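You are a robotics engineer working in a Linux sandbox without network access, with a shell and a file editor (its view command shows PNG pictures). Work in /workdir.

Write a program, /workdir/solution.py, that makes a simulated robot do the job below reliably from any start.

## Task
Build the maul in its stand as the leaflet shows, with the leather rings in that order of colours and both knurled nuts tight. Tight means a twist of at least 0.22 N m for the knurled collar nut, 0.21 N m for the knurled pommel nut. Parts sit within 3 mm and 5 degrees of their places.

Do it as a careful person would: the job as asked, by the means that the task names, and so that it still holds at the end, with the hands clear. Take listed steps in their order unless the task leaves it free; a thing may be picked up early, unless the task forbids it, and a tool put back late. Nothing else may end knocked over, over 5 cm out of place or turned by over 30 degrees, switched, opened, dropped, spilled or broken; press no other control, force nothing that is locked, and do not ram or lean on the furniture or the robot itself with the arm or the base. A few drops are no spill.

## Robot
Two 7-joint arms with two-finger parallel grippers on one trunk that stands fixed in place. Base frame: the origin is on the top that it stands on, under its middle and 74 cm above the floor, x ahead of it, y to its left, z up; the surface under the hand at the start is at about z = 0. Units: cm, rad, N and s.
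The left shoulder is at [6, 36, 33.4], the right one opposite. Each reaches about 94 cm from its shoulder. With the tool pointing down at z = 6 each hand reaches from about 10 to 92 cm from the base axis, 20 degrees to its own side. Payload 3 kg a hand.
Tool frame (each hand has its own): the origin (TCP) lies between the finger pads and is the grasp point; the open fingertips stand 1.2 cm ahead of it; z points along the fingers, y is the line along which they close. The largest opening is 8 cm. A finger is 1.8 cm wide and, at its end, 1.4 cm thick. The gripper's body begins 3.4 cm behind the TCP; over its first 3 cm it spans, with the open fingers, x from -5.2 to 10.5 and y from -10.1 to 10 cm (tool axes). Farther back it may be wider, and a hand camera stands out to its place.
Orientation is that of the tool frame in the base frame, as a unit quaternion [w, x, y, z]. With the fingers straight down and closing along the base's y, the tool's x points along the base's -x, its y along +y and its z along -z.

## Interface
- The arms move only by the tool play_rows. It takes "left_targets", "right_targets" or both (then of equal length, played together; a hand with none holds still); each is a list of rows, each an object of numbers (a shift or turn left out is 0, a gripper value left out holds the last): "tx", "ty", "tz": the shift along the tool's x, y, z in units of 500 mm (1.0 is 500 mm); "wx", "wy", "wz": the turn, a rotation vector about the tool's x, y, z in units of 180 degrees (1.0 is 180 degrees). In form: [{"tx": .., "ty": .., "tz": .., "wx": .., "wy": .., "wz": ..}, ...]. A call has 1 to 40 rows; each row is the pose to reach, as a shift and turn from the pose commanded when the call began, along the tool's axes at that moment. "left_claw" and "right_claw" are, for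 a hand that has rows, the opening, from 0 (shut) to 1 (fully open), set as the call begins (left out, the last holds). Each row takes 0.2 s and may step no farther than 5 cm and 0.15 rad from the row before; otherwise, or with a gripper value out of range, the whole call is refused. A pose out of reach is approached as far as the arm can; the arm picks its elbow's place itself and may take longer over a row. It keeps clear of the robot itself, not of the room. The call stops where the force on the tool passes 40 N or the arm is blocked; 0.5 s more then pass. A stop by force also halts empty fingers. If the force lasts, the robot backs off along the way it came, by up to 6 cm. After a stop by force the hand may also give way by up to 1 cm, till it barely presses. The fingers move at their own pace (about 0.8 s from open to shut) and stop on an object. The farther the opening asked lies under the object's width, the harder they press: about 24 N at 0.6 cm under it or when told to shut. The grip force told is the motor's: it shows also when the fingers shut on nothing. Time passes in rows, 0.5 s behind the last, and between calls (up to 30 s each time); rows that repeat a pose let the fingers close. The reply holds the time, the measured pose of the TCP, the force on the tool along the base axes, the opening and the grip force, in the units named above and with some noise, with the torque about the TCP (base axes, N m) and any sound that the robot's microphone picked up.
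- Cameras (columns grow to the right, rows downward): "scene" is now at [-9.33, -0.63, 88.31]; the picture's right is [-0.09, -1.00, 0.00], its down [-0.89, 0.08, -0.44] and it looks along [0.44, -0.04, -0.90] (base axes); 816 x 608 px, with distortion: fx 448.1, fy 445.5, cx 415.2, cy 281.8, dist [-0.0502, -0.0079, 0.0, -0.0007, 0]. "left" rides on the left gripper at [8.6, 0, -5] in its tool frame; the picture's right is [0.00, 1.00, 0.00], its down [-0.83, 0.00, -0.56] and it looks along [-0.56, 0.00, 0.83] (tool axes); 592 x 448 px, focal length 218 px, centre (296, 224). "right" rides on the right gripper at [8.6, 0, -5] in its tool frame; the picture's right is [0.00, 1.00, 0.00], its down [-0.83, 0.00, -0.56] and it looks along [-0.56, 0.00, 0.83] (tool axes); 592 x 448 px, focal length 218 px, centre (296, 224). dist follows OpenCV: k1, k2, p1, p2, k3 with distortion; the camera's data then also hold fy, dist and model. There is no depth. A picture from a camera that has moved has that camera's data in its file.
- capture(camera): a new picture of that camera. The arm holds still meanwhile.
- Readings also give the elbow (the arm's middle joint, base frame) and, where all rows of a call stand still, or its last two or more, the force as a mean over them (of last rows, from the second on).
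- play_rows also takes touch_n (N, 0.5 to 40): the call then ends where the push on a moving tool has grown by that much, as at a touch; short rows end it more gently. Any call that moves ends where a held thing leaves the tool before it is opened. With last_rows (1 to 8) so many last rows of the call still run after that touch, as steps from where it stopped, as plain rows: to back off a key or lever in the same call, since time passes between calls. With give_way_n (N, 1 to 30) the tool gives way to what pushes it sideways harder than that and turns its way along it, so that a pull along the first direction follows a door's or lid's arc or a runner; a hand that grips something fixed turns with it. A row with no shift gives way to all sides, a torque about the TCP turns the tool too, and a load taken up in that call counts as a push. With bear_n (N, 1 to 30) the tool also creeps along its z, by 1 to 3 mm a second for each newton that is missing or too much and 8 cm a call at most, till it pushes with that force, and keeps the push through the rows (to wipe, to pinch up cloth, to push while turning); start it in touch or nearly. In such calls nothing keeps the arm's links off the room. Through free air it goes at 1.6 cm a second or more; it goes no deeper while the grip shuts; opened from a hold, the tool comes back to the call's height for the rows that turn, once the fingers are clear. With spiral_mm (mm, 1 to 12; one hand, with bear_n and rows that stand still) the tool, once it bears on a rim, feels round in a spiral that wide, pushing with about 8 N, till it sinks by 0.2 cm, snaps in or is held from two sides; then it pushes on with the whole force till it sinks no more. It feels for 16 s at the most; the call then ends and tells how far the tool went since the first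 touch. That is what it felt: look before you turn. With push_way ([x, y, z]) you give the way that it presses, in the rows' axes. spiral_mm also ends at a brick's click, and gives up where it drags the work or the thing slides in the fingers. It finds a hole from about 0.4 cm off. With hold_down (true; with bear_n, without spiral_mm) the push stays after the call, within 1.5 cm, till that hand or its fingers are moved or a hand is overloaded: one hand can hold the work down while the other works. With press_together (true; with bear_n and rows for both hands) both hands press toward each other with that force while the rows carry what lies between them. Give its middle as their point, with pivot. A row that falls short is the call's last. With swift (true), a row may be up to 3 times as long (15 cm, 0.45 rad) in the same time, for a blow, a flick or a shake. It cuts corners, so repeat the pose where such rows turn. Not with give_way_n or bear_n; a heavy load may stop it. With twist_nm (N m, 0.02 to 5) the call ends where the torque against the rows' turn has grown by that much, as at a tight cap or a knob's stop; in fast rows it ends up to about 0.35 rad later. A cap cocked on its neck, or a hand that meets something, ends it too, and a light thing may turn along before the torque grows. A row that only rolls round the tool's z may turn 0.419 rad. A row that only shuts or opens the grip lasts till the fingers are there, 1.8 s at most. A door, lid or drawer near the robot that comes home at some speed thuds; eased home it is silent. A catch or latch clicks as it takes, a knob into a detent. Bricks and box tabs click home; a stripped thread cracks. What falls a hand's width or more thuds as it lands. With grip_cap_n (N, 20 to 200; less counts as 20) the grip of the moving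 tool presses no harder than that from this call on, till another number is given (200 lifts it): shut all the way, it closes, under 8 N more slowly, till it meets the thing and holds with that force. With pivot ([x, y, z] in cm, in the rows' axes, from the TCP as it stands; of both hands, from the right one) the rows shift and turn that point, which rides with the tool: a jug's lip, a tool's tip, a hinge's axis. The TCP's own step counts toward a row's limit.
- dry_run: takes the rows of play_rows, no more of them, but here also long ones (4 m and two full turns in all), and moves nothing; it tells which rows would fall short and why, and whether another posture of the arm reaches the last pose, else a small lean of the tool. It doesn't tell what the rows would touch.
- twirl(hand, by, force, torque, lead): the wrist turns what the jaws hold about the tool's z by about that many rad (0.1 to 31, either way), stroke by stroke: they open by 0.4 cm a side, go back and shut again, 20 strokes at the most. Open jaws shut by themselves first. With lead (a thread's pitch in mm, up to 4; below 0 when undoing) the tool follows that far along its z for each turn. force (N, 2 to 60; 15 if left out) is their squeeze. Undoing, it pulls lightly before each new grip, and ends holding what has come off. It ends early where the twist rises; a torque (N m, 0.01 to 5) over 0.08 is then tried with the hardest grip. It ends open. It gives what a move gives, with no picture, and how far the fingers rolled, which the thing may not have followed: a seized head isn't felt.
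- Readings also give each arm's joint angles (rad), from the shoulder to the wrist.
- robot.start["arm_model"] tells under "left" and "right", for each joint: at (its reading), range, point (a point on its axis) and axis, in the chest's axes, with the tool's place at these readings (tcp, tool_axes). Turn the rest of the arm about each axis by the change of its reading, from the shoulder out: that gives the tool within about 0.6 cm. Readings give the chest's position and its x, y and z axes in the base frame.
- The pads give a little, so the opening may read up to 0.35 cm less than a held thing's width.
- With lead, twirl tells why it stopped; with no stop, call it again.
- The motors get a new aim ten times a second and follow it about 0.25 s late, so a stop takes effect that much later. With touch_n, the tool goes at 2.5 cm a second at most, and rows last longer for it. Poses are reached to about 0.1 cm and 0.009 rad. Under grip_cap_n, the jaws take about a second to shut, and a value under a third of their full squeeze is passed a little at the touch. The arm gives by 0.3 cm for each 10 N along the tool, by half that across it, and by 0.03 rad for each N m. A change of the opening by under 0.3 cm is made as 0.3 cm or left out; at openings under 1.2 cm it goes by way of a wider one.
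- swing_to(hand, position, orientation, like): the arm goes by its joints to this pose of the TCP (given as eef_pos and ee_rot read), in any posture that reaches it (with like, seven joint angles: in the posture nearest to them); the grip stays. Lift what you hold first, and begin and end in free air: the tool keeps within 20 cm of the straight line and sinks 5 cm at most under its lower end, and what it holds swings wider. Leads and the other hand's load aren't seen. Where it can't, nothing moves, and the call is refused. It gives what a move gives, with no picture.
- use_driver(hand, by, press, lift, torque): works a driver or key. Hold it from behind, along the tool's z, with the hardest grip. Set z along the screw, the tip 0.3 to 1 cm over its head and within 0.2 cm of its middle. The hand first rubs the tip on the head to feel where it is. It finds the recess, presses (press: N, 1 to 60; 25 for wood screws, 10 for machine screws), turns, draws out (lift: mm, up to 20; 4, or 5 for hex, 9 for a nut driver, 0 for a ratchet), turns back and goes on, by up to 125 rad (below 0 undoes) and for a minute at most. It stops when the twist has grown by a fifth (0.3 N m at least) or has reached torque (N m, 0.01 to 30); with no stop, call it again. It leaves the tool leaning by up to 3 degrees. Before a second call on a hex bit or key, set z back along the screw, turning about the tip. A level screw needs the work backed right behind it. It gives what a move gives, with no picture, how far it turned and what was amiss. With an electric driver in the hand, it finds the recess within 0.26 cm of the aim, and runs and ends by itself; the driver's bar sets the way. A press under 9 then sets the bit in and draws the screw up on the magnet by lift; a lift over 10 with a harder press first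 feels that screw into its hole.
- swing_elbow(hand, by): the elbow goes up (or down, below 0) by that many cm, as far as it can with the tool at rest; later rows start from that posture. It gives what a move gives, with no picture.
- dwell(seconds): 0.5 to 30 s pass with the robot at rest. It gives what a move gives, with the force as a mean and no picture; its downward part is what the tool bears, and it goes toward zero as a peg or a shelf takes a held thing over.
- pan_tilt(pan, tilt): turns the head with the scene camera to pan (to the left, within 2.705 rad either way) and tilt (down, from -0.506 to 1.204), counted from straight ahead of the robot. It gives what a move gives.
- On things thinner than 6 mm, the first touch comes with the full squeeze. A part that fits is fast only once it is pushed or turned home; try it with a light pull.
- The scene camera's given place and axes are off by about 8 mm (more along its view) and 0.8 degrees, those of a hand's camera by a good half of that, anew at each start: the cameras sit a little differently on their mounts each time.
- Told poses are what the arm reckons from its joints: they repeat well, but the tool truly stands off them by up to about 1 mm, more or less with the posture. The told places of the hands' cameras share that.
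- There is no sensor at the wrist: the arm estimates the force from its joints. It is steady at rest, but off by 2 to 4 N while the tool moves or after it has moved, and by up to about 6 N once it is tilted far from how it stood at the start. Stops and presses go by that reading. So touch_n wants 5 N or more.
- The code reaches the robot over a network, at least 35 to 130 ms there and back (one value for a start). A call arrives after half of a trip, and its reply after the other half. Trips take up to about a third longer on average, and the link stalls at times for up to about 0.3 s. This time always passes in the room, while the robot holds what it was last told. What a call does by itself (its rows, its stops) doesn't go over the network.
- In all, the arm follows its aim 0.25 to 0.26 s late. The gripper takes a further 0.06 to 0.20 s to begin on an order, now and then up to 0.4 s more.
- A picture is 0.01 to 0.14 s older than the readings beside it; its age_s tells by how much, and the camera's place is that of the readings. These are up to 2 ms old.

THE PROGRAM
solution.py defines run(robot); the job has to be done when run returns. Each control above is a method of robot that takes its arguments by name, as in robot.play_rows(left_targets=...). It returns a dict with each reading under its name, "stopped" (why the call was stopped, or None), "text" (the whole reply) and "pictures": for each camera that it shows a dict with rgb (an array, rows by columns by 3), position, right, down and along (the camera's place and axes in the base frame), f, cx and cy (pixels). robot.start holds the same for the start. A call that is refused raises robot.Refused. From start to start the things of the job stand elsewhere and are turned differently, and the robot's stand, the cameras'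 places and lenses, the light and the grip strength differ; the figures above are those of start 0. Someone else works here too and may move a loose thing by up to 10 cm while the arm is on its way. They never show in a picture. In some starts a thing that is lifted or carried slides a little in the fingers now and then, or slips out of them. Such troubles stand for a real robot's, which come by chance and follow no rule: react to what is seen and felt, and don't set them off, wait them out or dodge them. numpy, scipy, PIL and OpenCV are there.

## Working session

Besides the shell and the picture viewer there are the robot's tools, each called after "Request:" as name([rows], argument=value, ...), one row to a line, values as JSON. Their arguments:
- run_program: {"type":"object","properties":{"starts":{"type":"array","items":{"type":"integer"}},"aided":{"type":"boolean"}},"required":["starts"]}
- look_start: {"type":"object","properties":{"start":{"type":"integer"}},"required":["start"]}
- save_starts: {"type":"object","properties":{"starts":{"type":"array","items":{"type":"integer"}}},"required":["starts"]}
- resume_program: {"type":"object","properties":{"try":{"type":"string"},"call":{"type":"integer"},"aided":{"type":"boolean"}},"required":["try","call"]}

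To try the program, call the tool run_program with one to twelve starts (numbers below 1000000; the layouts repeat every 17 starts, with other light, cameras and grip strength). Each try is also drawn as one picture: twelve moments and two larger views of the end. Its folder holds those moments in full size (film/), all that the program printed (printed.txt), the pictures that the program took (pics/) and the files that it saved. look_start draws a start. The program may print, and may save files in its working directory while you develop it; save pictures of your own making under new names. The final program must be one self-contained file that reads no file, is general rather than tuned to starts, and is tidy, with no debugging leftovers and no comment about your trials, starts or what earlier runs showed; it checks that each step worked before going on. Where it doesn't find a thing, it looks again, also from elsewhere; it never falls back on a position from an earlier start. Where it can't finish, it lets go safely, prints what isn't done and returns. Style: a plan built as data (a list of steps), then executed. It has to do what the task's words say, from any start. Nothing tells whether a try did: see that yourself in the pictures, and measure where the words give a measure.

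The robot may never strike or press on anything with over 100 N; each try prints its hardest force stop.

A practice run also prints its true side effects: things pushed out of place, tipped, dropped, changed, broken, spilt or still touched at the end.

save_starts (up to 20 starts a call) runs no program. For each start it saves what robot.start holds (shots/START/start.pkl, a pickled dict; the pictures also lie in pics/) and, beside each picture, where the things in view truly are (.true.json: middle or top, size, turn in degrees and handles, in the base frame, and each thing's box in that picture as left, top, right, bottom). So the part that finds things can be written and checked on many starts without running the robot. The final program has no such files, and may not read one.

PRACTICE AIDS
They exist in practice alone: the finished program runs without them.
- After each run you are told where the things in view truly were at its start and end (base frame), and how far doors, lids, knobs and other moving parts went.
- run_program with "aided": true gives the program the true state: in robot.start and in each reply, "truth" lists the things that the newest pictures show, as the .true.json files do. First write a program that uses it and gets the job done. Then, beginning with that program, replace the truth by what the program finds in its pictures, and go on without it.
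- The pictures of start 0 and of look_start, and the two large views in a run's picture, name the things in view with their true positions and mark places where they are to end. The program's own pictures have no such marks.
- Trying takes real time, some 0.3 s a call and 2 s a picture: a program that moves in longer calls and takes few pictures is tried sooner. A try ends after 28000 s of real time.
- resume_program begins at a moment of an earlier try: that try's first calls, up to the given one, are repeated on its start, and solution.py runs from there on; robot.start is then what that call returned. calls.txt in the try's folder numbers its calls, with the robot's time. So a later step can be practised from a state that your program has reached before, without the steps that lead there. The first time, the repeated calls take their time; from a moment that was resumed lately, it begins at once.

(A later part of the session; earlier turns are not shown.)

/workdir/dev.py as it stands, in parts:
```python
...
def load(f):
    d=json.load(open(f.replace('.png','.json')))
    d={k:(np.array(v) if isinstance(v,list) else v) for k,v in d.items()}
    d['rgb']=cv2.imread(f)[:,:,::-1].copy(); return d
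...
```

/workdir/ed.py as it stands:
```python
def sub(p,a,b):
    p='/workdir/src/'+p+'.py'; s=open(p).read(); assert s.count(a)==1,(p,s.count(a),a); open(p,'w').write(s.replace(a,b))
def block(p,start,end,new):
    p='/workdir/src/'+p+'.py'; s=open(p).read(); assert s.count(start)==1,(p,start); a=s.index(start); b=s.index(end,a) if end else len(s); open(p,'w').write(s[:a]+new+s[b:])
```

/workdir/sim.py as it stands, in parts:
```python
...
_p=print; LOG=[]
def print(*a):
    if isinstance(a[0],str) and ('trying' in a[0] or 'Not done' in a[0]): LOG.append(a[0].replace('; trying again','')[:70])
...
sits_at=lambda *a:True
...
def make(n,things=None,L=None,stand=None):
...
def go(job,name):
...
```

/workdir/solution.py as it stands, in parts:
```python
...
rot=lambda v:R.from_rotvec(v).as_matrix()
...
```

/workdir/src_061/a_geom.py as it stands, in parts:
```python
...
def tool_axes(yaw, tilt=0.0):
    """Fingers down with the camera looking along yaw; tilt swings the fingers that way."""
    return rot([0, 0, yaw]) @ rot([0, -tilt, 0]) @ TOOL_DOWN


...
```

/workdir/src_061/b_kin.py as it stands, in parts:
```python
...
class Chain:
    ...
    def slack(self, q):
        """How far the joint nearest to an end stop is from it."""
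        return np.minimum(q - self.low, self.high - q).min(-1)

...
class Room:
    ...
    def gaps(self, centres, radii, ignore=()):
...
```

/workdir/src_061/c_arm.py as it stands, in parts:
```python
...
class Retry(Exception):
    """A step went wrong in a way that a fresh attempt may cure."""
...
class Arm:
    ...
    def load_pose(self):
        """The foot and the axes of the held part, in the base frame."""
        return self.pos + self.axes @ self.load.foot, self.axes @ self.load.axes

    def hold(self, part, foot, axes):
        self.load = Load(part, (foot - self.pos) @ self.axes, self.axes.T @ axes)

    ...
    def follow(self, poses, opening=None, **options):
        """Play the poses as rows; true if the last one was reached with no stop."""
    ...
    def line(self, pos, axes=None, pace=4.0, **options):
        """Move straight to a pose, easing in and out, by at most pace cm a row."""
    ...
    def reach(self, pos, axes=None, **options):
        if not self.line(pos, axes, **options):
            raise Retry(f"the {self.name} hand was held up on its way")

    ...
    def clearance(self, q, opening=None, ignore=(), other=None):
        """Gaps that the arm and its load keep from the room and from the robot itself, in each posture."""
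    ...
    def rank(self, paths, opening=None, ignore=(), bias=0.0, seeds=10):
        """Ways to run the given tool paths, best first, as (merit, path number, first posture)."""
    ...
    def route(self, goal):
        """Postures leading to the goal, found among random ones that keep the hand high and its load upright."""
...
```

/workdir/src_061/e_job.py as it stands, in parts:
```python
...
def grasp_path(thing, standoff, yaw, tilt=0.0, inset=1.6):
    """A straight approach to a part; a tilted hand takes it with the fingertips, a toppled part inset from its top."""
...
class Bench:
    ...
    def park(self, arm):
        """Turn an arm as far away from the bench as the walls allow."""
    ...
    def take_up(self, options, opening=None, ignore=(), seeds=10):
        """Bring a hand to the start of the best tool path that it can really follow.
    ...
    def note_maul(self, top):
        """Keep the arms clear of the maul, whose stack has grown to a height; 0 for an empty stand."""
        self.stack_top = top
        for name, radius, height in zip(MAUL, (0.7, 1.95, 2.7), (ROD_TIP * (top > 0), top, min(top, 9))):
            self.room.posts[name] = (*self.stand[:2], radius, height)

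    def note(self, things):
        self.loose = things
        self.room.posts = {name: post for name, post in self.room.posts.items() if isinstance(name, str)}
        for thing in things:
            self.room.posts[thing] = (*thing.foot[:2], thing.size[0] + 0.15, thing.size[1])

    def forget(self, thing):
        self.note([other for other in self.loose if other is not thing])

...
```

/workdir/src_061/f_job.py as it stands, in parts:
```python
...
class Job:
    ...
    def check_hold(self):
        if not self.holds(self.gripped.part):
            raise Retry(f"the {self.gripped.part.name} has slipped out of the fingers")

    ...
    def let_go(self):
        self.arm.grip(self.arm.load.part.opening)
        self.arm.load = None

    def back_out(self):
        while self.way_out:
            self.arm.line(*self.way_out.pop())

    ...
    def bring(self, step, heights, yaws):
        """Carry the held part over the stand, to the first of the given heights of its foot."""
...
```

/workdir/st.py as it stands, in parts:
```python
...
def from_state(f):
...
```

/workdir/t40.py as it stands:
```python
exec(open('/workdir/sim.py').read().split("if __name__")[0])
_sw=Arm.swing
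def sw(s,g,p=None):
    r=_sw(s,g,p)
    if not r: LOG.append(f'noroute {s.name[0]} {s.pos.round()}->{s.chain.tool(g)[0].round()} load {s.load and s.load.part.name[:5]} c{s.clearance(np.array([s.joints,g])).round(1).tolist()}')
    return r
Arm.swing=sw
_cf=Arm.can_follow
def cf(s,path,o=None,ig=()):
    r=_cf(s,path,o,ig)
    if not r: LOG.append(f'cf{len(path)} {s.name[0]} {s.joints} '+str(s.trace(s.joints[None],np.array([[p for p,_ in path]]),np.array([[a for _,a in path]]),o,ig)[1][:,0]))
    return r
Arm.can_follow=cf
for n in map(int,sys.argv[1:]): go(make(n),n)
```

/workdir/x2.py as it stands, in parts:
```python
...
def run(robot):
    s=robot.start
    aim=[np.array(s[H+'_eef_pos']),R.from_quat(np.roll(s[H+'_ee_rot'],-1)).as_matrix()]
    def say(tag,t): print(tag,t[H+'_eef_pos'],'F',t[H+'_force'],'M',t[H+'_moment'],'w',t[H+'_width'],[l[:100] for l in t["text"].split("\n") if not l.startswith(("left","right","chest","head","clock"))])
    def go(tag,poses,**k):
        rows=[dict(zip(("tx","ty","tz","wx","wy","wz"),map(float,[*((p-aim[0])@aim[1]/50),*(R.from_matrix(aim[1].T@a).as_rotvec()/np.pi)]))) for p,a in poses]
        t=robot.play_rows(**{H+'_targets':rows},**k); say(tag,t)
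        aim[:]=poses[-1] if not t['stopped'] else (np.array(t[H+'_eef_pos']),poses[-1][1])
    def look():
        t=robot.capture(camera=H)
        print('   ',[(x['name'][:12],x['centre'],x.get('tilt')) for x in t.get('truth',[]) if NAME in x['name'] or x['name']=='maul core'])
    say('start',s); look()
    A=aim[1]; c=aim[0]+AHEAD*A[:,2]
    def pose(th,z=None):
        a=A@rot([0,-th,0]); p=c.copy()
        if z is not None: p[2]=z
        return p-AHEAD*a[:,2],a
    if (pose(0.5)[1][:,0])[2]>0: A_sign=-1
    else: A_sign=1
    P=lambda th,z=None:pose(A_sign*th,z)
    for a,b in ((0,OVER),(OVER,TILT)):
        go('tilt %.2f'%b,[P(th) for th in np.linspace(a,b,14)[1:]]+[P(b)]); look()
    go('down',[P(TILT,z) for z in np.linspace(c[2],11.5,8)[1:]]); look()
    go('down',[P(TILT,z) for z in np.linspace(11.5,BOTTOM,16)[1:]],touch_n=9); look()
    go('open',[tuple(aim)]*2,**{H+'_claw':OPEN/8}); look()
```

Request:
resume_program(try="061_start321", call=161, aided=true)

```text
start 321: the program ran to its end; ended at 288 s after 11 calls; force stops 0; side effects: none; picture: runs/072_start321/film.png
truly, at the start (base frame, cm): maul core middle [51.3, 42.7, 10.2], turned 137.0 degrees; wide brass washer middle [33.6, 29.6, 0.4], turned 159.0 degrees; nylon head middle [41.0, 39.5, 3.0], turned -56.0 degrees; black leather ring middle [48.2, -28.4, 0.5], turned -9.0 degrees; cream leather ring middle [28.1, 13.2, 0.5], turned 6.0 degrees; brown leather ring middle [39.3, -1.1, 0.5], turned -1.0 degrees; brown leather ring middle [17.8, 5.7, 0.5], turned -98.0 degrees; red leather ring middle [31.1, -9.4, 0.5], turned -123.0 degrees; brown leather ring middle [45.3, 9.1, 0.5], turned -109.0 degrees; brown leather ring middle [42.0, -8.4, 0.5],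 turned -74.0 degrees; cream leather ring middle [39.2, -16.2, 0.5], turned 3.0 degrees; black leather ring middle [32.9, -18.4, 0.5], turned 121.0 degrees; butt plate middle [33.4, 19.4, 0.4], turned 163.0 degrees; knurled collar nut middle [21.5, 22.0, 0.8], turned -149.0 degrees; knurled pommel nut middle [23.9, 38.6, 1.1], turned -78.0 degrees; maul leaflet middle [60.7, 10.4, 13.3], turned -89.0 degrees
truly, at the end (base frame, cm): maul core middle [36.0, 9.5, 11.4], turned 90.0 degrees; wide brass washer middle [36.0, 9.6, 2.6], turned -170.0 degrees; nylon head middle [36.0, 9.6, 6.0], turned 165.0 degrees; black leather ring middle [48.2, -28.4, 0.5], turned -9.0 degrees; cream leather ring middle [28.1, 13.2, 0.5], turned 6.0 degrees; brown leather ring middle [39.3, -1.1, 0.5], turned -1.0 degrees; brown leather ring middle [17.8, 5.7, 0.5], turned -98.0 degrees; red leather ring middle [31.1, -9.4, 0.5], turned -123.0 degrees; brown leather ring middle [45.3, 9.1, 0.5], turned -109.0 degrees; brown leather ring middle [42.0, -8.4, 0.5], turned -74.0 degrees; cream leather ring middle [39.2, -16.2, 0.5], turned 3.0 degrees; black leather ring middle [32.9, -18.4, 0.5], turned 121.0 degrees; knurled collar nut middle [21.5, 22.0, 0.8], turned -149.0 degrees; knurled pommel nut middle [23.9, 38.6, 1.1], turned -78.0 degrees; maul leaflet middle [60.7, 10.4, 13.3], turned -89.0 degrees
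start [36.07, 9.6, 19.36] F [1.1, 1.8, -0.2] M [-0.37, 0.11, -0.12] w 5.18 []
    [('maul core', [36.0, 9.5, 11.4], 0), ('nylon head', [36.0, 9.6, 17.1], 0)]
tilt 1.00 [36.06, 9.73, 19.29] F [1.0, 3.0, -0.8] M [0.37, 0.01, -0.09] w 5.02 []
    [('maul core', [36.0, 9.5, 11.4], 0), ('nylon head', [36.0, 9.5, 17.0], 5)]
tilt 0.92 [36.0, 9.73, 19.32] F [0.9, 2.2, -0.8] M [-0.06, 0.09, -0.23] w 5.02 []
    [('maul core', [36.0, 9.5, 11.4], 0), ('nylon head', [36.0, 9.6, 17.0], 0)]
down [36.01, 9.72, 16.13] F [0.5, 1.1, -0.2] M [0.05, -0.03, 0.04] w 5.02 []
    [('maul core', [36.0, 9.5, 11.4], 0), ('nylon head', [36.0, 9.6, 13.8], 0)]
down [36.05, 9.68, 8.37] F [-0.3, -0.4, 2.4] M [0.2, 0.02, -0.09] w 5.02 ['stopped in row 21 (left hand): the force on the tool changed by as much as was asked; the commanded ']
    [('maul core', [36.0, 9.5, 11.4], 0), ('nylon head', [36.0, 9.6, 6.0], 0)]
open [36.03, 9.7, 8.37] F [-0.6, 0.2, 2.0] M [0.22, -0.07, -0.1] w 6.62 []
    [('maul core', [36.0, 9.5, 11.4], 0), ('nylon head', [36.0, 9.6, 6.0], 0)]
```

```bash
cd /workdir
sed -e "s/^H='right'.*/H='right'; NAME='collar'; AHEAD=0.75; OVER=1.22; TILT=0.92; BOTTOM=10.2; OPEN=5.2/" -e "s/np.linspace(c\[2\],11.5,8)/np.linspace(c[2],12.5,7)/" -e "s/np.linspace(11.5,BOTTOM,16)/np.linspace(12.5,BOTTOM,9)/" x2.py > solution.py
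```

```text
(no output)
```

Request:
resume_program(try="061_start321", call=189, aided=true)

```text
start 321: the program ran to its end; ended at 329 s after 11 calls; force stops 0; side effects: none; picture: runs/073_start321/film.png
truly, at the start (base frame, cm): maul core middle [51.3, 42.7, 10.2], turned 137.0 degrees; wide brass washer middle [33.6, 29.6, 0.4], turned 159.0 degrees; nylon head middle [41.0, 39.5, 3.0], turned -56.0 degrees; black leather ring middle [48.2, -28.4, 0.5], turned -9.0 degrees; cream leather ring middle [28.1, 13.2, 0.5], turned 6.0 degrees; brown leather ring middle [39.3, -1.1, 0.5], turned -1.0 degrees; brown leather ring middle [17.8, 5.7, 0.5], turned -98.0 degrees; red leather ring middle [31.1, -9.4, 0.5], turned -123.0 degrees; brown leather ring middle [45.3, 9.1, 0.5], turned -109.0 degrees; brown leather ring middle [42.0, -8.4, 0.5], turned -74.0 degrees; cream leather ring middle [39.2, -16.2, 0.5], turned 3.0 degrees; black leather ring middle [32.9, -18.4, 0.5], turned 121.0 degrees; butt plate middle [33.4, 19.4, 0.4], turned 163.0 degrees; knurled collar nut middle [21.5, 22.0, 0.8], turned -149.0 degrees; knurled pommel nut middle [23.9, 38.6, 1.1], turned -78.0 degrees; maul leaflet middle [60.7, 10.4, 13.3], turned -89.0 degrees
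truly, at the end (base frame, cm): maul core middle [36.0, 9.5, 11.4], turned 90.0 degrees; wide brass washer middle [36.0, 9.6, 2.6], turned -170.0 degrees; nylon head middle [36.0, 9.5, 6.0], turned 148.0 degrees; black leather ring middle [48.2, -28.4, 0.5], turned -9.0 degrees; cream leather ring middle [28.1, 13.2, 0.5], turned 6.0 degrees; brown leather ring middle [17.8, 5.7, 0.5], turned -98.0 degrees; red leather ring middle [31.1, -9.4, 0.5], turned -123.0 degrees; brown leather ring middle [45.3, 9.1, 0.5], turned -109.0 degrees; brown leather ring middle [42.0, -8.4, 0.5], turned -74.0 degrees; cream leather ring middle [39.2, -16.2, 0.5], turned 3.0 degrees; black leather ring middle [32.9, -18.4, 0.5], turned 121.0 degrees; butt plate middle [33.4, 19.4, 0.4], turned 163.0 degrees; knurled collar nut middle [36.0, 9.5, 10.8], turned -149.0 degrees; knurled pommel nut middle [23.9, 38.6, 1.1], turned -78.0 degrees; maul leaflet middle [60.7, 10.4, 13.3], turned -89.0 degrees
start [36.01, 9.47, 19.29] F [1.8, 2.4, 0.6] M [-0.24, 0.2, 0.14] w 3.74 []
    [('maul core', [36.0, 9.5, 11.4], 0), ('knurled coll', [36.0, 9.5, 18.6], 0)]
tilt 1.22 [36.28, 8.75, 18.81] F [-0.3, 0.5, -0.4] M [-0.07, 0.07, -0.04] w 3.65 []
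    [('maul core', [36.0, 9.6, 11.4], 0), ('knurled coll', [36.0, 9.6, 18.6], 17)]
tilt 0.92 [36.23, 8.91, 19.0] F [2.3, -0.2, -2.6] M [0.19, 0.23, 0.22] w 3.65 []
    [('maul core', [36.0, 9.5, 11.4], 0), ('knurled coll', [36.0, 9.6, 18.6], 0)]
down [36.2, 8.88, 12.94] F [0.3, 1.2, -0.6] M [-0.08, 0.11, 0.22] w 3.65 []
    [('maul core', [36.0, 9.5, 11.4], 0), ('knurled coll', [35.9, 9.6, 12.5], 0)]
down [36.24, 8.84, 11.27] F [-0.6, 1.1, -2.2] M [0.11, 0.16, 0.15] w 3.65 ['stopped in row 8 (right hand): the force on the tool changed by as much as was asked; the commanded ']
    [('maul core', [36.0, 9.6, 11.4], 0), ('knurled coll', [36.0, 9.6, 10.9], 0)]
open [36.21, 8.93, 11.26] F [-0.9, 2.2, -3.8] M [0.22, 0.06, 0.04] w 5.26 []
    [('maul core', [36.0, 9.5, 11.4], 0), ('knurled coll', [36.0, 9.5, 10.8], 0)]
```

```bash
cd /workdir
python3 - <<'E'
from ed import sub, block
sub('0_head','''    @property
    def opening(self):''','''    @property
    def play(self):
        """The angle by which it can cock on the rod."""
        bore, length = 2 * self.hole, self.height - 0.2
        return np.arccos(2 * CORE.profile[-1][0] / np.hypot(bore, length)) - np.arctan2(length, bore)

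    @property
    def opening(self):''')
sub('0_head','''    seat: float = 0.0   # height at which the part's foot is to end
    twist: float = 0.0  # N m that count as tight
    pitch: float = 0.0
''','''    seat: float = 0.0     # height at which the part's foot is to end
    guided: bool = False  # the part is too heavy, and its way too long, to let it slide down the rod
    twist: float = 0.0    # N m that count as tight
    pitch: float = 0.0
''')
sub('0_head','WASHER, 2.2)','WASHER, 2.2, guided=True)')
sub('0_head','HEAD, 3.0)','HEAD, 3.0, guided=True)')
sub('0_head','COLLAR, 10.05)','COLLAR, 10.05, guided=True)')
sub('e_job','''class Bench:
''','''def guiding_path(load, seat, pos, axes):
    """How a hand that holds a part on the rod from above takes it down: the poses of its leaning, and the lowest one.

    It leans back till the rod passes beside its body, while the part swivels between the pads. The part first
    cocks on the rod, so the hand leans farther by that much and returns. Its camera must stay off the bench."""
    part, lean = load.part, 0.9
    hinge = at(load.foot, (load.foot[2] + 1.2 - part.profile[1][1]) / 2)
    centre = pos + axes @ hinge
    leans = [*np.linspace(0, lean + part.play, 13), *np.linspace(lean + part.play, lean, 6)[1:]]
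    poses = [(centre - turned @ hinge, turned) for turned in axes @ rot(np.outer(leans, [0, -1, 0]))]
    lowest = max(seat - 0.3 + load.foot[2] - hinge[2], 6.3)
    return poses, (poses[-1][0] + (lowest - centre[2]) * UP, poses[-1][1])


class Bench:
''')
block('f_job','    def lower(self, target','    def let_go','''    def sink(self, lowest, force, pace=0.4):
        """Sink the held part till it meets something; the height that its foot reaches."""
        arm = self.arm
        arm.line(arm.aim[0] + (lowest - arm.load_pose[0][2]) * UP, pace=pace, touch_n=force)
        self.check_hold()
        return arm.load_pose[0][2]

    def lower(self, target, lowest, force, pace=0.4):
        """The same, after bringing its foot to a target."""
        self.arm.reach(target - self.arm.axes @ self.arm.load.foot)
        return self.sink(lowest, force, pace)

''')
block('f_job','    def bring(self','    def is_done','''    def bring(self, step, heights, yaws):
        """Carry the held part over the stand, to the first of the given heights of its foot.

        True if the hand stands so that it can go on to guide the part down the rod."""
        arm, part, self.offered = self.arm, step.part, step
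        facing_leaflet = np.maximum(np.cos(yaws), 0)
        for guided in [True] * step.guided + [False]:
            paths = [[(at(arm.axis, z + part.grip), tool_axes(yaw)) for z in heights] for yaw in yaws]
            for path in paths * guided:
                leaning, (bottom, axes) = guiding_path(arm.load, step.seat, *path[-1])
                path += leaning[3::3] + [(pos, axes) for pos in np.linspace(leaning[-1][0], bottom, 4)]
            chosen = self.bench.take_up([(arm, paths, -facing_leaflet)], part.opening, [*MAUL, "stand"])
            if chosen:
                self.way_out = [paths[chosen[1]][0]]
                return guided
        raise Retry(f"the {arm.name} hand cannot bring the {part.name} over the stand")

    def guide_down(self, step):
        arm = self.arm
        leaning, bottom = guiding_path(arm.load, step.seat, *arm.aim)
        if arm.follow(leaning + leaning[-1:]):
            self.way_out.append(leaning[-1])
            for _ in range(2):
                if arm.pos[2] > bottom[0][2] + 1.5:
                    arm.line(*bottom, pace=0.5, touch_n=9)

    def release(self, step, guided=False):
        """Let the held part go at its place, or on the rod over it, and see that it sits."""
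        self.way_out = [(at(self.arm.pos, 26.5), self.arm.aim[1])]
        if guided:
            self.guide_down(step)
        self.let_go()
        self.bench.note_maul(step.top)
        self.back_out()
        if not sits_at(self.arm.look(), step.part, at(self.arm.axis, step.seat), self.bench.leaflet):
            raise Retry(f"the {step.part.name} is not seen in its place")

''')
sub('f_job','''as far down as the hand can follow, and let it go."""''','''take it down and let it go."""''')
sub('f_job','''        self.bring(step, (hover, ROD_TIP, lowest), YAWS)
''','''        guided = self.bring(step, (hover, ROD_TIP, lowest), YAWS)
''')
sub('f_job','''            if self.lower(at(tip[:2] + nudge, ROD_TIP + 0.6), lowest, 5) < max(ROD_TIP - 1, (ROD_TIP + step.seat) / 2):
                return self.release(step)
''','''            height = self.lower(at(tip[:2] + nudge, ROD_TIP + 0.6), lowest, 5)
            if lowest + 0.8 < height < ROD_TIP - 0.6:
                height = self.sink(lowest, 10)
            if height < min(lowest + 0.8, (ROD_TIP + step.seat) / 2):
                return self.release(step, guided)
''')
E
cat ed.py; cat simall.sh; cat sim.py | head -80
```

```text
def sub(p,a,b):
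    p='/workdir/src/'+p+'.py'; s=open(p).read(); assert s.count(a)==1,(p,s.count(a),a); open(p,'w').write(s.replace(a,b))
def block(p,start,end,new):
    p='/workdir/src/'+p+'.py'; s=open(p).read(); assert s.count(start)==1,(p,start); a=s.index(start); b=s.index(end,a) if end else len(s); open(p,'w').write(s[:a]+new+s[b:])
export OMP_NUM_THREADS=1 OPENBLAS_NUM_THREADS=1; (python3 t40.py 0 1 2 3 4 5 6 7 8 9 > v/s1.txt 2>&1 &  python3 t40.py 10 11 12 13 14 15 16 > v/s2.txt 2>&1; wait); cat v/s1.txt v/s2.txt | cut -c1-520
"""kinematic stand-in for the whole plan: true vision, no physics"""
exec(open('/workdir/fake.py').read())
for f in ('f_job','g_run'): exec(open(f'/workdir/src/{f}.py').read())
import os
_p=print; LOG=[]
def print(*a):
    if isinstance(a[0],str) and ('trying' in a[0] or 'Not done' in a[0]): LOG.append(a[0].replace('; trying again','')[:70])
class V: eye=np.array([0,0,50.])
Arm.look=lambda s:V
find_held=lambda v,p,f,A,*a:(f,A)
find_axis=lambda v,o,ax:ax
sits_at=lambda *a:True
GAP=[0]
def find_gap(v,n,s):
    GAP[0]^=1; return 0.2*GAP[0]
Job.holds=lambda s,p:True
Bench.confirm=lambda s,v,t,h:t
Bench.survey=lambda s,*a:None
Arm.moment=property(lambda s:np.array([0,0,0.5*(s.width<1)]))
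Fake.twirl=lambda s,**a:dict(s.r,stopped='twist',text='')
_lower=Job.lower
def lower(s,t,low,f,pace=0):
    h=_lower(s,t,0 if low<0 else low,f); return h
Job.lower=lower
_app=Bench.approach
def app(s,t):
    arm,path=_app(s,t); tl=np.arccos(np.clip(-path[0][1][2,2],-1,1))
    if tl>0.1 or arm not in s.builders: LOG.append(f'<{t.part.name[:5]} {t.foot[:2].round()} {arm.name[0]} {tl:.1f}>')
    return arm,path
Bench.approach=app
def make(n,things=None,L=None,stand=None):
    job=Job(Fake([k for k in (n+17,n+34,510+n,493+n) if os.path.exists(f'/workdir/shots/{k}/start.pkl')][0])); b=job.bench
    T,L0=layout(n); things=things or T; L=L or L0
    def prep():
        b.stand=STAND[n] if stand is None else stand; b.leaflet=L
        b.set_walls(b.stand[0]+36.5,b.stand[1]-109)
        b.room.solids["stand"]=box(b.stand,(-3.4,-5.8,0),(3.4,5.8,2)); b.room.solids["next leaflet"]=board(b.stand+[14.5,0,0],0,-200,-52)
        b.room.solids["leaflet"]=board(L.edge,L.yaw,-22,22)
        for a in b.arms: a.axis=b.stand; a.reach(at(a.pos,36))
        b.room.solids["u"]=box((0,0),(-10,-200,0),(200,200,22))
        for a in b.arms: b.park(a)
        del b.room.solids['u']; b.note(things)
        for arm in b.arms[::-1]:
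            if b.take_up([(arm,[[(at(arm.axis+2*heading(y),z),tool_axes(y)) for z in (28,21,14,8)] for y in YAWS],0)]): b.builders.append(arm)
    b.prepare=prep
    return job
def go(job,name):
    LOG.clear(); t=time.process_time()
    for st in PLAN:
        if st.adds_part and job.bench.missing([st.part]): LOG.append('?'+st.part.name[:5]); job.bench.wanted.remove(st.part); continue
        if not job.carry_out(st):
            LOG.append(f'FAIL {st} '+str([x.foot[:2].round(1) for x in job.bench.loose if x.part is st.part])); job.arm and setattr(job.arm,'load',None)
    job.finish()
    out=[]
    for l in LOG:
        if os.environ.get('Q') and l[0]=='<': continue
        if out and out[-1][0]==l: out[-1][1]+=1
        else: out.append([l,1])
    _p(name,''.join(a.name[0] for a in job.bench.builders),f'{time.process_time()-t:.0f}s',*[l+(f' x{k}' if k>1 else '') for l,k in out],sep=' | ',flush=True)
if __name__=='__main__':
    for n in map(int,sys.argv[1:]): go(make(n),n)
```

```bash
cd /workdir && cat >> sim.py <<'E'
E
python3 - <<'E'
s=open('/workdir/sim.py').read()
s=s.replace("Bench.approach=app\n","""Bench.approach=app
_br=Job.bring
def br(s,st,*a):
    g=_br(s,st,*a)
    if st.guided and not g: LOG.append(f'UNGUIDED {st.part.name[:7]} {s.arm.name[0]}')
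    return g
Job.bring=br
""")
open('/workdir/sim.py','w').write(s)
E
cat t40.py | head -20; time sh simall.sh
```

```text
exec(open('/workdir/sim.py').read().split("if __name__")[0])
_sw=Arm.swing
def sw(s,g,p=None):
    r=_sw(s,g,p)
    if not r: LOG.append(f'noroute {s.name[0]} {s.pos.round()}->{s.chain.tool(g)[0].round()} load {s.load and s.load.part.name[:5]} c{s.clearance(np.array([s.joints,g])).round(1).tolist()}')
    return r
Arm.swing=sw
_cf=Arm.can_follow
def cf(s,path,o=None,ig=()):
    r=_cf(s,path,o,ig)
    if not r: LOG.append(f'cf{len(path)} {s.name[0]} {s.joints} '+str(s.trace(s.joints[None],np.array([[p for p,_ in path]]),np.array([[a for _,a in path]]),o,ig)[1][:,0]))
    return r
Arm.can_follow=cf
for n in map(int,sys.argv[1:]): go(make(n),n)
0 | rl | 44s | the brass washer does not go over the rod | the nylon head does not go over the rod | the collar nut does not go over the rod | the black leather ring does not go over the rod | the cream leather ring does not go over the rod | the brown leather ring does not go over the rod x2
1 | rl | 39s | the brass washer does not go over the rod | the nylon head does not go over the rod | the collar nut does not go over the rod | the black leather ring does not go over the rod | the cream leather ring does not go over the rod | the brown leather ring does not go over the rod x2
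2 | rl | 49s | <core [27. 40.] r 0.3> | the brass washer does not go over the rod | the nylon head does not go over the rod | the collar nut does not go over the rod | the black leather ring does not go over the rod | the cream leather ring does not go over the rod | the brown leather ring does not go over the rod x2 | <butt  [34. 42.] r 0.3>
3 | rl | 39s | the brass washer does not go over the rod | the nylon head does not go over the rod | the collar nut does not go over the rod | the black leather ring does not go over the rod | the cream leather ring does not go over the rod | the brown leather ring does not go over the rod x2
4 | rl | 44s | cf3 l [-0.26 -0.46  1.15  2.93  0.83  0.58  0.62] [0.54 5.33 0.01 0.04] | the brass washer does not go over the rod | the nylon head does not go over the rod | the collar nut does not go over the rod | the black leather ring does not go over the rod | the cream leather ring does not go over the rod | the brown leather ring does not go over the rod x2
5 | rl | 42s | the brass washer does not go over the rod | the nylon head does not go over the rod | the collar nut does not go over the rod | the black leather ring does not go over the rod | the cream leather ring does not go over the rod | the brown leather ring does not go over the rod x2
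6 | rl | 38s | the brass washer does not go over the rod | the nylon head does not go over the rod | the collar nut does not go over the rod | the black leather ring does not go over the rod | the cream leather ring does not go over the rod | the brown leather ring does not go over the rod x2
7 | rl | 36s | the brass washer does not go over the rod | the nylon head does not go over the rod | the collar nut does not go over the rod | the black leather ring does not go over the rod | the cream leather ring does not go over the rod | the brown leather ring does not go over the rod x2
8 | rl | 39s | the brass washer does not go over the rod | the nylon head does not go over the rod | the collar nut does not go over the rod | the black leather ring does not go over the rod | the cream leather ring does not go over the rod | the brown leather ring does not go over the rod x2
9 | rl | 52s | the brass washer does not go over the rod | <nylon [22. 38.] r 0.3> | the nylon head does not go over the rod | the collar nut does not go over the rod | the black leather ring does not go over the rod | the cream leather ring does not go over the rod | the brown leather ring does not go over the rod | noroute l [26.  4. 25.]->[17. 16. 13.] load brown c[[1.0, 3.3], [20.1, 3.8]] | noroute l [26.  4. 25.]->[17. 16. 13.] load brown c[[1.0, 6.1], [20.1, 3.8]] | noroute l [26.  4. 25.]->[17. 16. 13.] load
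10 | rl | 53s | the brass washer does not go over the rod | <nylon [14. 26.] r 0.3> | the nylon head does not go over the rod | the collar nut does not go over the rod | <black [12. -7.] l 0.3> | the black leather ring does not go over the rod | the cream leather ring does not go over the rod | the brown leather ring does not go over the rod x2
11 | rl | 57s | <brown [37. 19.] r 0.3> | the brass washer does not go over the rod | the nylon head does not go over the rod | the collar nut does not go over the rod | the black leather ring does not go over the rod | <cream [18. 28.] r 0.3> | noroute r [19. 26.  9.]->[39. -3. 14.] load cream c[[7.8, 6.7], [5.4, 28.8]] | the cream leather ring does not go over the rod | the brown leather ring does not go over the rod x2
12 | rl | 43s | the brass washer does not go over the rod | the nylon head does not go over the rod | the collar nut does not go over the rod | the black leather ring does not go over the rod | the cream leather ring does not go over the rod | the brown leather ring does not go over the rod x2 | <pomme [22. 42.] r 0.3>
13 | rl | 40s | the brass washer does not go over the rod | the nylon head does not go over the rod | the collar nut does not go over the rod | the black leather ring does not go over the rod | the cream leather ring does not go over the rod | the brown leather ring does not go over the rod x2
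14 | rl | 66s | <core [24. 37.] r 0.3> | the brass washer does not go over the rod | the nylon head does not go over the rod | the collar nut does not go over the rod | <black [ 51. -19.] l 0.3> | the black leather ring does not go over the rod | the cream leather ring does not go over the rod | the brown leather ring does not go over the rod x2 | <red l [9. 2.] l 0.5>
15 | rl | 47s | the brass washer does not go over the rod | the nylon head does not go over the rod | the collar nut does not go over the rod | the black leather ring does not go over the rod | the cream leather ring does not go over the rod | the brown leather ring does not go over the rod x2 | <pomme [24. 39.] r 0.3>
16 | l | 48s | <core [25. 53.] l 0.3> | the brass washer does not go over the rod | <nylon [11. 64.] l 0.3> | the nylon head does not go over the rod | the collar nut does not go over the rod | the black leather ring does not go over the rod | the cream leather ring does not go over the rod | the brown leather ring does not go over the rod x2 | <red l [19. 48.] l 0.5>
real	7m15.279s
user	12m52.937s
sys	0m5.940s
```

```bash
cd /workdir && cat runs/061_start315/printed.txt | cut -c1-150 | uniq -c | head; tail -12 runs/061_start315/calls.txt | tr '\n' ';'; ls runs/061_start315/pics/*.png | tail -24 | xargs -n1 basename | tr '\n' ' '; cat st.py
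```

```text
      1 the nylon head is not where it was seen; trying again
      1 the left hand cannot bring the black leather ring over the stand; trying again
     14 there is no place to put the black leather ring down; trying again
      1 Not done: thread (black leather ring), thread (butt plate), thread (pommel nut), tighten from above (pommel nut)
580 1008.2 s capture;581 1038.3 s capture;582 1068.4 s capture;583 1098.5 s capture;584 1128.6 s capture;585 1158.6 s capture;586 1188.7 s capture;587 1218.8 s capture;588 1248.9 s capture;589 1278.9 s capture;590 1309.0 s capture;591 1339.1 s capture;586_left.png 591_left.png 597_left.png 600_left.png 606_left.png 611_left.png 616_left.png 620_left.png 623_left.png 628_left.png 630_left.png 631_left.png 633_left.png 634_left.png 636_left.png 637_left.png 639_left.png 640_left.png 642_left.png 643_left.png 644_left.png 646_left.png 647_left.png 648_left.png exec(open('/workdir/sim.py').read().split("if __name__")[0])
PN={p.name:p for p in PARTS}
def from_state(f):
    d=pickle.load(open(f,'rb')); R=Fake(17); R.start={**d['model'],**d['readings']}; R.r=dict(R.start)
    R.ch={h:Chain(R.start['arm_model'][h],np.array(R.start['chest position']),np.array(R.start['chest axes'])) for h in('left','right')}
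    job=Job(R); b=job.bench
    b.scene_mount,b.stand,b.leaflet,b.wanted=d['scene_mount'],d['stand'],Leaflet(*d['leaflet']),[PN[n] for n in d['wanted']]
    b.room.posts,b.room.solids=d['posts'],d['solids']; b.note([Sighting(PN[n],f,s,y,*r) for n,f,s,y,*r in d['loose']])
    b.stack_top=d.get('top',0); b.builders=[a for a in b.arms if a.name in d['builders']]
    for a,v in zip(b.arms,d['arms']): a.mount,a.axis,a.parking=v
    return job,b
```

```bash
cd /workdir && grep -n "def play_rows" -A14 fake.py | cut -c1-200; grep -n "def sink" -B2 -A14 src/f_job.py
```

```text
19:    def play_rows(s,**a):
20-        h='left' if 'left_targets' in a else 'right'; q=np.array([s.r[h+'_joint angles']]); p,A=s.ch[h].tool(q[0])
21-        for r in a[h+'_targets']:
22-            q=s.ch[h].solve(q,p+A@np.array([r['tx'],r['ty'],r['tz']])*50,A@rot(np.array([r['wx'],r['wy'],r['wz']])*np.pi),4)[0]
23-        if h+'_claw' in a: s.r[h+'_width']=8*a[h+'_claw']
24-        return s.set(h,q[0])
25-    def dry_run(s,**a): return dict(text='every row is in reach')
26-    def pan_tilt(s,**a): return {}
27-def layout(n):
28-    D={}; L=None
29-    for k in (n,n+17,n+34,510+n,493+n,*[s for s in range(900000,900020) if s%17==n]):
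30-        for c in ('scene','left','right'):
31-            try: T=json.load(open(f'/workdir/shots/{k}/pics/000_{c}.true.json'))['things']
32-            except FileNotFoundError: continue
33-            for t in T:
42-        arm.reach(target + turn @ (arm.aim[0] - foot), turn @ arm.aim[1])
43-
44:    def sink(self, lowest, force, pace=0.4):
45-        """Sink the held part till it meets something; the height that its foot reaches."""
46-        arm = self.arm
47-        arm.line(arm.aim[0] + (lowest - arm.load_pose[0][2]) * UP, pace=pace, touch_n=force)
48-        self.check_hold()
49-        return arm.load_pose[0][2]
50-
51-    def lower(self, target, lowest, force, pace=0.4):
52-        """The same, after bringing its foot to a target."""
53-        self.arm.reach(target - self.arm.axes @ self.arm.load.foot)
54-        return self.sink(lowest, force, pace)
55-
56-    def let_go(self):
57-        self.arm.grip(self.arm.load.part.opening)
58-        self.arm.load = None
```

```bash
cd /workdir && cat > t65.py <<'E'
exec(open('/workdir/sim.py').read().split("if __name__")[0])
_s=Job.sink
def sk(s,low,f,pace=0.4):
    a=s.arm; b=(a.aim[0].copy(),a.pos.copy(),a.load_pose[0].copy()); h=_s(s,low,f,pace); _p(low,f,b,h,a.pos); return h
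Job.sink=sk
PLAN[:]=PLAN[:4]
go(make(0),0)
E
OMP_NUM_THREADS=1 python3 t65.py 2>&1 | cut -c1-220 | head -12
```

```text
Traceback (most recent call last):
  File "/workdir/t65.py", line 7, in <module>
    go(make(0),0)
    ~~^^^^^^^^^^^
  File "<string>", line 57, in go
  File "<string>", line 378, in carry_out
  File "<string>", line 235, in make_room
  File "<string>", line 299, in will_be_hemmed_in
ValueError: max() iterable argument is empty
```

```bash
cd /workdir && sed -i 's/^PLAN\[:\]=PLAN\[:4\]/PLAN[:]=[PLAN[0]]+PLAN[2:4]/' t65.py; OMP_NUM_THREADS=1 python3 t65.py 2>&1 | cut -c1-220 | head -12; grep -n "does not go over" -B12 src/f_job.py | head -30
```

```text
0.8999999999999999 6 (array([36. ,  4.5, 21.7]), array([36. ,  4.5, 21.7]), array([36. ,  4.5,  2.9])) 0.8999999800000076 [36.   4.5 19.7]
17.95 5 (array([36.  ,  4.5 , 23.55]), array([36.  ,  4.5 , 23.55]), array([36. ,  4.5, 22.2])) 17.94999995750001 [36.   4.5 19.3]
17.95 5 (array([36.  ,  4.5 , 23.55]), array([36.  ,  4.5 , 23.55]), array([36. ,  4.5, 22.2])) 17.949999957500005 [36.   4.5 19.3]
17.95 5 (array([36.15,  4.5 , 23.55]), array([36.15,  4.5 , 23.55]), array([36.15,  4.5 , 22.2 ])) 17.94999995750001 [36.15  4.5  19.3 ]
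17.95 5 (array([35.85,  4.5 , 23.55]), array([35.85,  4.5 , 23.55]), array([35.85,  4.5 , 22.2 ])) 17.949999957499994 [35.85  4.5  19.3 ]
17.95 5 (array([36.  ,  4.65, 23.55]), array([36.  ,  4.65, 23.55]), array([36.  ,  4.65, 22.2 ])) 17.949999957499994 [36.    4.65 19.3 ]
17.95 5 (array([36.  ,  4.35, 23.55]), array([36.  ,  4.35, 23.55]), array([36.  ,  4.35, 22.2 ])) 17.9499999575 [36.    4.35 19.3 ]
0 6 (array([43.  , -7.5 ,  3.35]), array([43.  , -7.5 ,  3.35]), array([43. , -7.5,  2. ])) -2.0000007427967148e-08 [43.   -7.5   1.35]
0 | rl | 6s | the brass washer does not go over the rod
268-        arm = self.arm
269-        for nudge in 0.15 * SEARCH:
270-            view, (foot, axes) = self.inspect_hold(), arm.load_pose
271-            if axes[2, 2] < np.cos(0.12) or gap(foot, arm.pos) > 0.6:
272-                raise Retry(f"the {part.name} has slid in the fingers")
273-            tip = find_axis(view, tip_outline(view.eye - arm.axis, ROD_TIP), arm.axis)
274-            height = self.lower(at(tip[:2] + nudge, ROD_TIP + 0.6), lowest, 5)
275-            if lowest + 0.8 < height < ROD_TIP - 0.6:
276-                height = self.sink(lowest, 10)
277-            if height < min(lowest + 0.8, (ROD_TIP + step.seat) / 2):
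278-                return self.release(step, guided)
279-            arm.reach(*self.way_out[0])
280:        raise Retry(f"the {part.name} does not go over the rod")
```

```bash
cd /workdir && python3 - <<'E'
from ed import sub
sub('f_job','min(lowest + 0.8, (ROD_TIP + step.seat) / 2)','min(lowest + 0.8, ROD_TIP - 0.28)')
E
ls runs/057_start213/state_* | sort -t_ -k3 -n | tr '\n' ' '; python3 - <<'E'
import json,numpy as np
for n in (611,616,620,623,628,630,631):
    j=json.load(open(f'/workdir/runs/061_start315/pics/{n}_left.json')); r=np.array(j['right']); a=np.array(j['along']); d=np.array(j['down'])
    z=0.83*a-0.56*d; x=-0.56*a-0.83*d
    print(n,np.round(np.array(j['position'])-8.6*x+5*z,1),'yaw',round(np.degrees(np.arctan2(-x[1],-x[0]))),'z',z.round(2))
E
sed -n 560,580p runs/061_start315/calls.txt | tr '\n' ';'
```

```text
runs/057_start213/state_65.pkl runs/057_start213/state_94.pkl runs/057_start213/state_115.pkl runs/057_start213/state_169.pkl runs/057_start213/state_197.pkl runs/057_start213/state_332.pkl runs/057_start213/state_356.pkl runs/057_start213/state_379.pkl runs/057_start213/state_433.pkl runs/057_start213/state_454.pkl runs/057_start213/state_483.pkl runs/057_start213/state_511.pkl runs/057_start213/state_532.pkl runs/057_start213/state_554.pkl runs/057_start213/state_577.pkl runs/057_start213/state_605.pkl runs/057_start213/state_628.pkl runs/057_start213/state_654.pkl 611 [26.   4.6 25.4] yaw 165 z [-0.    0.01 -1.  ]
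616 [26.   4.5 26.5] yaw 165 z [-0.  0. -1.]
620 [30.2 15.8 14.8] yaw 120 z [ 0.  0. -1.]
623 [30.2 15.9  5.9] yaw 120 z [ 0.  0. -1.]
628 [30.2 16.   1.4] yaw 120 z [ 0.  0. -1.]
630 [30.2 16.  14.9] yaw 120 z [-0.  0. -1.]
631 [30.2 16.  14.9] yaw 120 z [-0.  0. -1.]
560 914.2 s play_rows;561 918.4 s play_rows;562 919.6 s play_rows;563 921.0 s play_rows;564 921.0 s capture;565 925.1 s swing_to;566 925.2 s dry_run;567 926.2 s play_rows;568 926.2 s capture;569 926.5 s dry_run;570 930.4 s play_rows;571 930.5 s capture;572 930.7 s dry_run;573 931.7 s play_rows;574 935.5 s play_rows;575 936.9 s play_rows;576 937.0 s capture;577 939.1 s play_rows;578 948.1 s capture;579 978.2 s capture;580 1008.2 s capture;
```

```bash
cd /workdir && cat > t66.py <<'E'
exec(open('/workdir/st.py').read())
from builtins import print as _p
job,b=from_state('runs/057_start213/state_554.pkl')
_p([(t.part.name[:5],t.foot[:2].round(1)) for t in b.loose], b.stack_top)
arm=b.arms[0]; b.park(arm.other)
th=[t for t in b.loose if t.part is BLACK][0]
path=grasp_path(th,13.5,np.radians(120))
R=arm.rank([path],BLACK.opening,[th],0,40)
_p(len(R)); seen=[]
for m,_,q in R:
    if any(np.abs(q-o).max()<0.4 for o in seen): continue
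    seen.append(q)
    arm.readings.update(arm.robot.set('left',q)); arm.aim=path[0]; arm.readings['left_width']=3.1
    arm.hold(BLACK,at(arm.pos,arm.pos[2]-1.35),np.eye(3)); L=b.loose; b.forget(th)
    paths=[[(at(arm.axis,z+1.35),tool_axes(y)) for z in (24,21.6,18.4)] for y in YAWS]
    G=arm.rank(paths,BLACK.opening,[*MAUL,'stand'],-np.maximum(np.cos(YAWS),0))
    _p(round(m,1),q,'clear',arm.clearance(q[None]).ravel(),'routes',[len(arm.route(g)) for _,_,g in G[:6]])
    arm.load=None; b.note(L)
E
OMP_NUM_THREADS=1 python3 t66.py 2>&1 | cut -c1-220 | head -20
```

```text
[('black', array([28.6, -6.9])), ('pomme', array([24.4, 20. ])), ('butt ', array([39.5, 32.3]))] 18.6
2
2.7 [ 1.78  0.17 -0.68  2.45  0.19  0.57 -3.24] clear [ 4.86 19.95] routes [2, 2, 2, 2, 2, 2]
```

```bash
cd /workdir && sed -i 's/^path=grasp_path/th.foot=np.array([30.2,15.9,0]); b.note(b.loose)\npath=grasp_path/' t66.py && OMP_NUM_THREADS=1 python3 t66.py 2>&1 | cut -c1-220 | head -20
```

```text
[('black', array([28.6, -6.9])), ('pomme', array([24.4, 20. ])), ('butt ', array([39.5, 32.3]))] 18.6
2
2.2 [-1.32  1.04  1.74  2.88 -1.26  1.1  -2.66] clear [3.3  6.84] routes [5, 4, 3, 3, 5, 4]
1.5 [-1.49  0.63  1.95  2.92 -0.95  0.74 -2.85] clear [3.3  6.23] routes [5, 3, 4, 5, 4, 4]
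```

```bash
cd /workdir && (sh simall.sh > v/simall.txt 2>&1 &) ; cat > solution.py <<'E'
def run(robot):
    print([l for l in robot.start["text"].split("\n") if "joint angles" in l or "eef" in l or "width" in l or "ee_rot" in l])
E
```

```text
(no output)
```

Request:
resume_program(try="061_start315", call=577)

```text
start 315: the program ran to its end; ended at 939 s after 0 calls; force stops 0; side effects: maul ring0 is still touched; picture: runs/074_start315/film.png
truly, at the start (base frame, cm): maul core middle [34.9, 22.8, 10.2], turned 114.0 degrees; wide brass washer middle [17.7, 24.8, 0.4], turned -93.0 degrees; nylon head middle [22.5, 38.4, 3.0], turned -94.0 degrees; black leather ring middle [30.2, 15.8, 0.5], turned 97.0 degrees; cream leather ring middle [13.5, -13.6, 0.5], turned 42.0 degrees; brown leather ring middle [20.3, -15.7, 0.5], turned -29.0 degrees; brown leather ring middle [26.3, -23.5, 0.5], turned 67.0 degrees; red leather ring middle [14.2, 8.8, 0.5], turned 50.0 degrees; brown leather ring middle [-1.1, -16.6, 0.5], turned 7.0 degrees; brown leather ring middle [36.0, -12.6, 0.5], turned 82.0 degrees; cream leather ring middle [17.2, 0.8, 0.5], turned 111.0 degrees; black leather ring middle [28.6, -6.8, 0.5], turned -80.0 degrees; butt plate middle [39.5, 32.3, 0.4], turned 141.0 degrees; knurled collar nut middle [26.3, 25.2, 0.8], turned -86.0 degrees; knurled pommel nut middle [24.3, 20.0, 1.1], turned 78.0 degrees; maul leaflet middle [50.4, 4.5, 13.3], turned -90.0 degrees
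truly, at the end (base frame, cm): maul core middle [26.0, 4.5, 11.4], turned -152.0 degrees; nylon head middle [26.0, 4.5, 6.0], turned 23.0 degrees; cream leather ring middle [26.0, 4.5, 12.1], turned 43.0 degrees; brown leather ring middle [26.0, 4.5, 16.1], turned -14.0 degrees; brown leather ring middle [26.0, 4.5, 14.1], turned 80.0 degrees; red leather ring middle [26.0, 4.5, 15.1], turned 4.0 degrees; brown leather ring middle [26.0, 4.5, 13.1], turned -143.0 degrees; brown leather ring middle [26.0, 4.5, 17.1], turned -9.0 degrees; cream leather ring middle [26.0, 4.5, 18.1], turned 112.0 degrees; black leather ring middle [26.0, 4.5, 11.1], turned -63.0 degrees; butt plate middle [39.5, 32.3, 0.4], turned 141.0 degrees; knurled collar nut middle [26.0, 4.5, 9.8], turned -87.0 degrees; knurled pommel nut middle [24.3, 20.0, 1.1], turned 78.0 degrees; maul leaflet middle [50.4, 4.5, 13.3], turned -90.0 degrees
['left_eef_pos: [30.2, 15.93, 14.87]', 'left_ee_rot: [0.001, 0.866, -0.501, 0.0]', 'left_width: 3.08', 'left_joint angles: [0.445, -0.333, 0.309, 2.986, 0.222, 0.483, -3.648]', 'right_eef_pos: [-18.08, -88.64, 42.0]', 'right_ee_rot: [0.0, 0.842, 0.539, 0.0]', 'right_width: 4.64', 'right_joint angles: [-1.848, 0.052, -0.155, 1.777, 0.009, 1.312, -0.003]']
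```

```bash
cd /workdir && cat v/simall.txt | cut -c1-420; cat > t67.py <<'E'
exec(open('/workdir/st.py').read())
from builtins import print as _p
job,b=from_state('runs/057_start213/state_554.pkl')
arm=b.arms[0]; _p(arm.chain.low,arm.chain.high)
arm.readings.update(arm.robot.set('right',np.array([-1.848, 0.052, -0.155, 1.777, 0.009, 1.312, -0.003]))); arm.other.parking=arm.other.joints
b.forget([t for t in b.loose if t.part is BLACK][0])
q=np.array([0.445, -0.333, 0.309, 2.986, 0.222, 0.483, -3.648])
arm.readings.update(arm.robot.set('left',q)); arm.aim=arm.pos,arm.axes; arm.readings['left_width']=3.1
arm.hold(BLACK,at(arm.pos,arm.pos[2]-1.35),np.eye(3))
paths=[[(at(arm.axis,z+1.35),tool_axes(y)) for z in (24,21.6,18.4)] for y in YAWS]
G=arm.rank(paths,BLACK.opening,[*MAUL,'stand'],-np.maximum(np.cos(YAWS),0))
_p(arm.pos,'slack',arm.chain.slack(q),'clear',arm.clearance(q[None]).ravel(),'routes',[len(arm.route(g)) for _,_,g in G[:6]])
E
OMP_NUM_THREADS=1 python3 t67.py 2>&1 | cut -c1-220 | head -20
```

```text
0 | rl | 33s
1 | rl | 30s
2 | rl | 42s | <core [27. 40.] r 0.3> | <butt  [34. 42.] l 0.3>
3 | rl | 34s
4 | rl | 34s | cf3 l [-0.26 -0.46  1.15  2.93  0.83  0.58  0.62] [0.54 5.33 0.01 0.04]
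5 | rl | 33s
6 | rl | 32s
7 | rl | 28s
8 | rl | 31s
9 | rl | 49s | <nylon [22. 38.] r 0.3> | noroute l [-18.  89.  42.]->[ -1. -17.  15.] load None c[[26.0, 2.6], [43.0, 5.1]] | noroute l [-18.  89.  42.]->[ -1. -17.   9.] load None c[[26.0, 2.7], [43.0, 5.2]] | noroute l [-18.  89.  42.]->[ -1. -17.   9.] load None c[[26.0, 0.0], [43.0, 5.2]] | noroute l [-18.  89.  42.]->[  1. -15.   9.] load None c[[26.0, 1.5], [43.0, 5.7]] | noroute l [-18.  89.  42.]->[ -1. -17. 
10 | rl | 43s | <nylon [14. 26.] r 0.3> | <black [12. -7.] l 0.3>
11 | rl | 47s | <brown [37. 19.] r 0.3> | <cream [18. 28.] r 0.3>
12 | rl | 34s | <pomme [22. 42.] r 0.3>
13 | rl | 34s
14 | rl | 51s | <core [24. 37.] r 0.3> | <black [ 51. -19.] l 0.3> | <red l [9. 2.] l 0.5>
15 | rl | 38s | <pomme [24. 39.] r 0.3>
16 | l | 46s | <core [25. 53.] l 0.3> | <nylon [11. 64.] l 0.3> | <red l [19. 48.] l 0.5> | <brown [30. 28.] r 0.0> | <black [14. 19.] r 0.0>
[-2.86 -1.73 -2.86  0.1  -2.86 -0.58 -3.65] [2.86 1.73 2.86 3.04 2.86 3.12 2.08]
[30.28 15.9  14.89] slack -0.00025999999999992696 clear [3.31 9.94] routes [0, 0, 0, 0, 0, 0]
```

```bash
cd /workdir
python3 - <<'E'
from ed import sub
sub('c_arm','(self.chain.slack(q) > 0)','(self.chain.slack(q) > -0.02)')
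sub('f_job','''        else:
            raise Retry(f"there is no place to put the {part.name} down")
''','''        else:
            spot, axes = arm.load_pose
            if axes[2, 2] < 0.98 or bench.room.gaps(at(spot, 1)[None], part.radius + 1) < 0:
                raise Retry(f"there is no place to put the {part.name} down")
            lean = rest = 0
''')
E
OMP_NUM_THREADS=1 python3 t67.py 2>&1 | tail -1 | cut -c1-220; grep '^9 ' v/s1.txt | tr '|' '\n' | cut -c1-90 | tail -8; cat runs/061_start307/printed.txt | cut -c1-150 | uniq -c | head -30; ls runs/061_start307/pics/*.png | xargs -n1 basename | sed 's/.png//' | tail -60 | tr '\n' ' '
```

```text
[30.28 15.9  14.89] slack -0.00025999999999992696 clear [3.31 9.94] routes [2, 2, 2, 2, 3, 2]
 49s 
 <nylon [22. 38.] r 0.3> 
 noroute l [-18.  89.  42.]->[ -1. -17.  15.] load None c[[26.0, 2.6], [43.0, 5.1]] 
 noroute l [-18.  89.  42.]->[ -1. -17.   9.] load None c[[26.0, 2.7], [43.0, 5.2]] 
 noroute l [-18.  89.  42.]->[ -1. -17.   9.] load None c[[26.0, 0.0], [43.0, 5.2]] 
 noroute l [-18.  89.  42.]->[  1. -15.   9.] load None c[[26.0, 1.5], [43.0, 5.7]] 
 noroute l [-18.  89.  42.]->[ -1. -17.   9.] load None c[[26.0, 2.7], [43.0, 2.5]] 
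 <brown [ -1. -17.] l 0.3>
      1 the nylon head has slipped out of the fingers; trying again
      1 the fingers missed the nylon head; trying again
      1 no nylon head is to be seen; trying again
      1 the fingers missed the nylon head; trying again
      2 no hand can get at the nylon head; trying again
      1 no nylon head is to be seen; trying again
      1 the fingers missed the nylon head; trying again
      1 no hand can get at the nylon head; trying again
      1 no nylon head is to be seen; trying again
      1 the fingers missed the nylon head; trying again
      1 no hand can get at the nylon head; trying again
      1 Not done: thread (nylon head), thread (collar nut), tighten from the side (collar nut), thread (black leather ring), thread (cream leather ring), thre
222_left 224_left 231_scene 238_right 241_right 254_scene 259_right 261_right 269_left 272_left 275_left 277_left 280_left 282_left 288_scene 293_right 295_right 303_left 306_left 308_left 310_left 314_left 316_left 318_left 324_scene 329_right 331_right 339_left 342_left 344_left 346_left 349_left 351_left 354_left 360_scene 367_right 370_right 383_scene 388_right 390_right 398_left 401_left 405_scene 410_right 412_right 420_left 423_left 425_left 427_left 430_left 432_left 434_left 441_scene 448_right 451_right 465_scene 470_right 472_right 479_left 483_left 
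```

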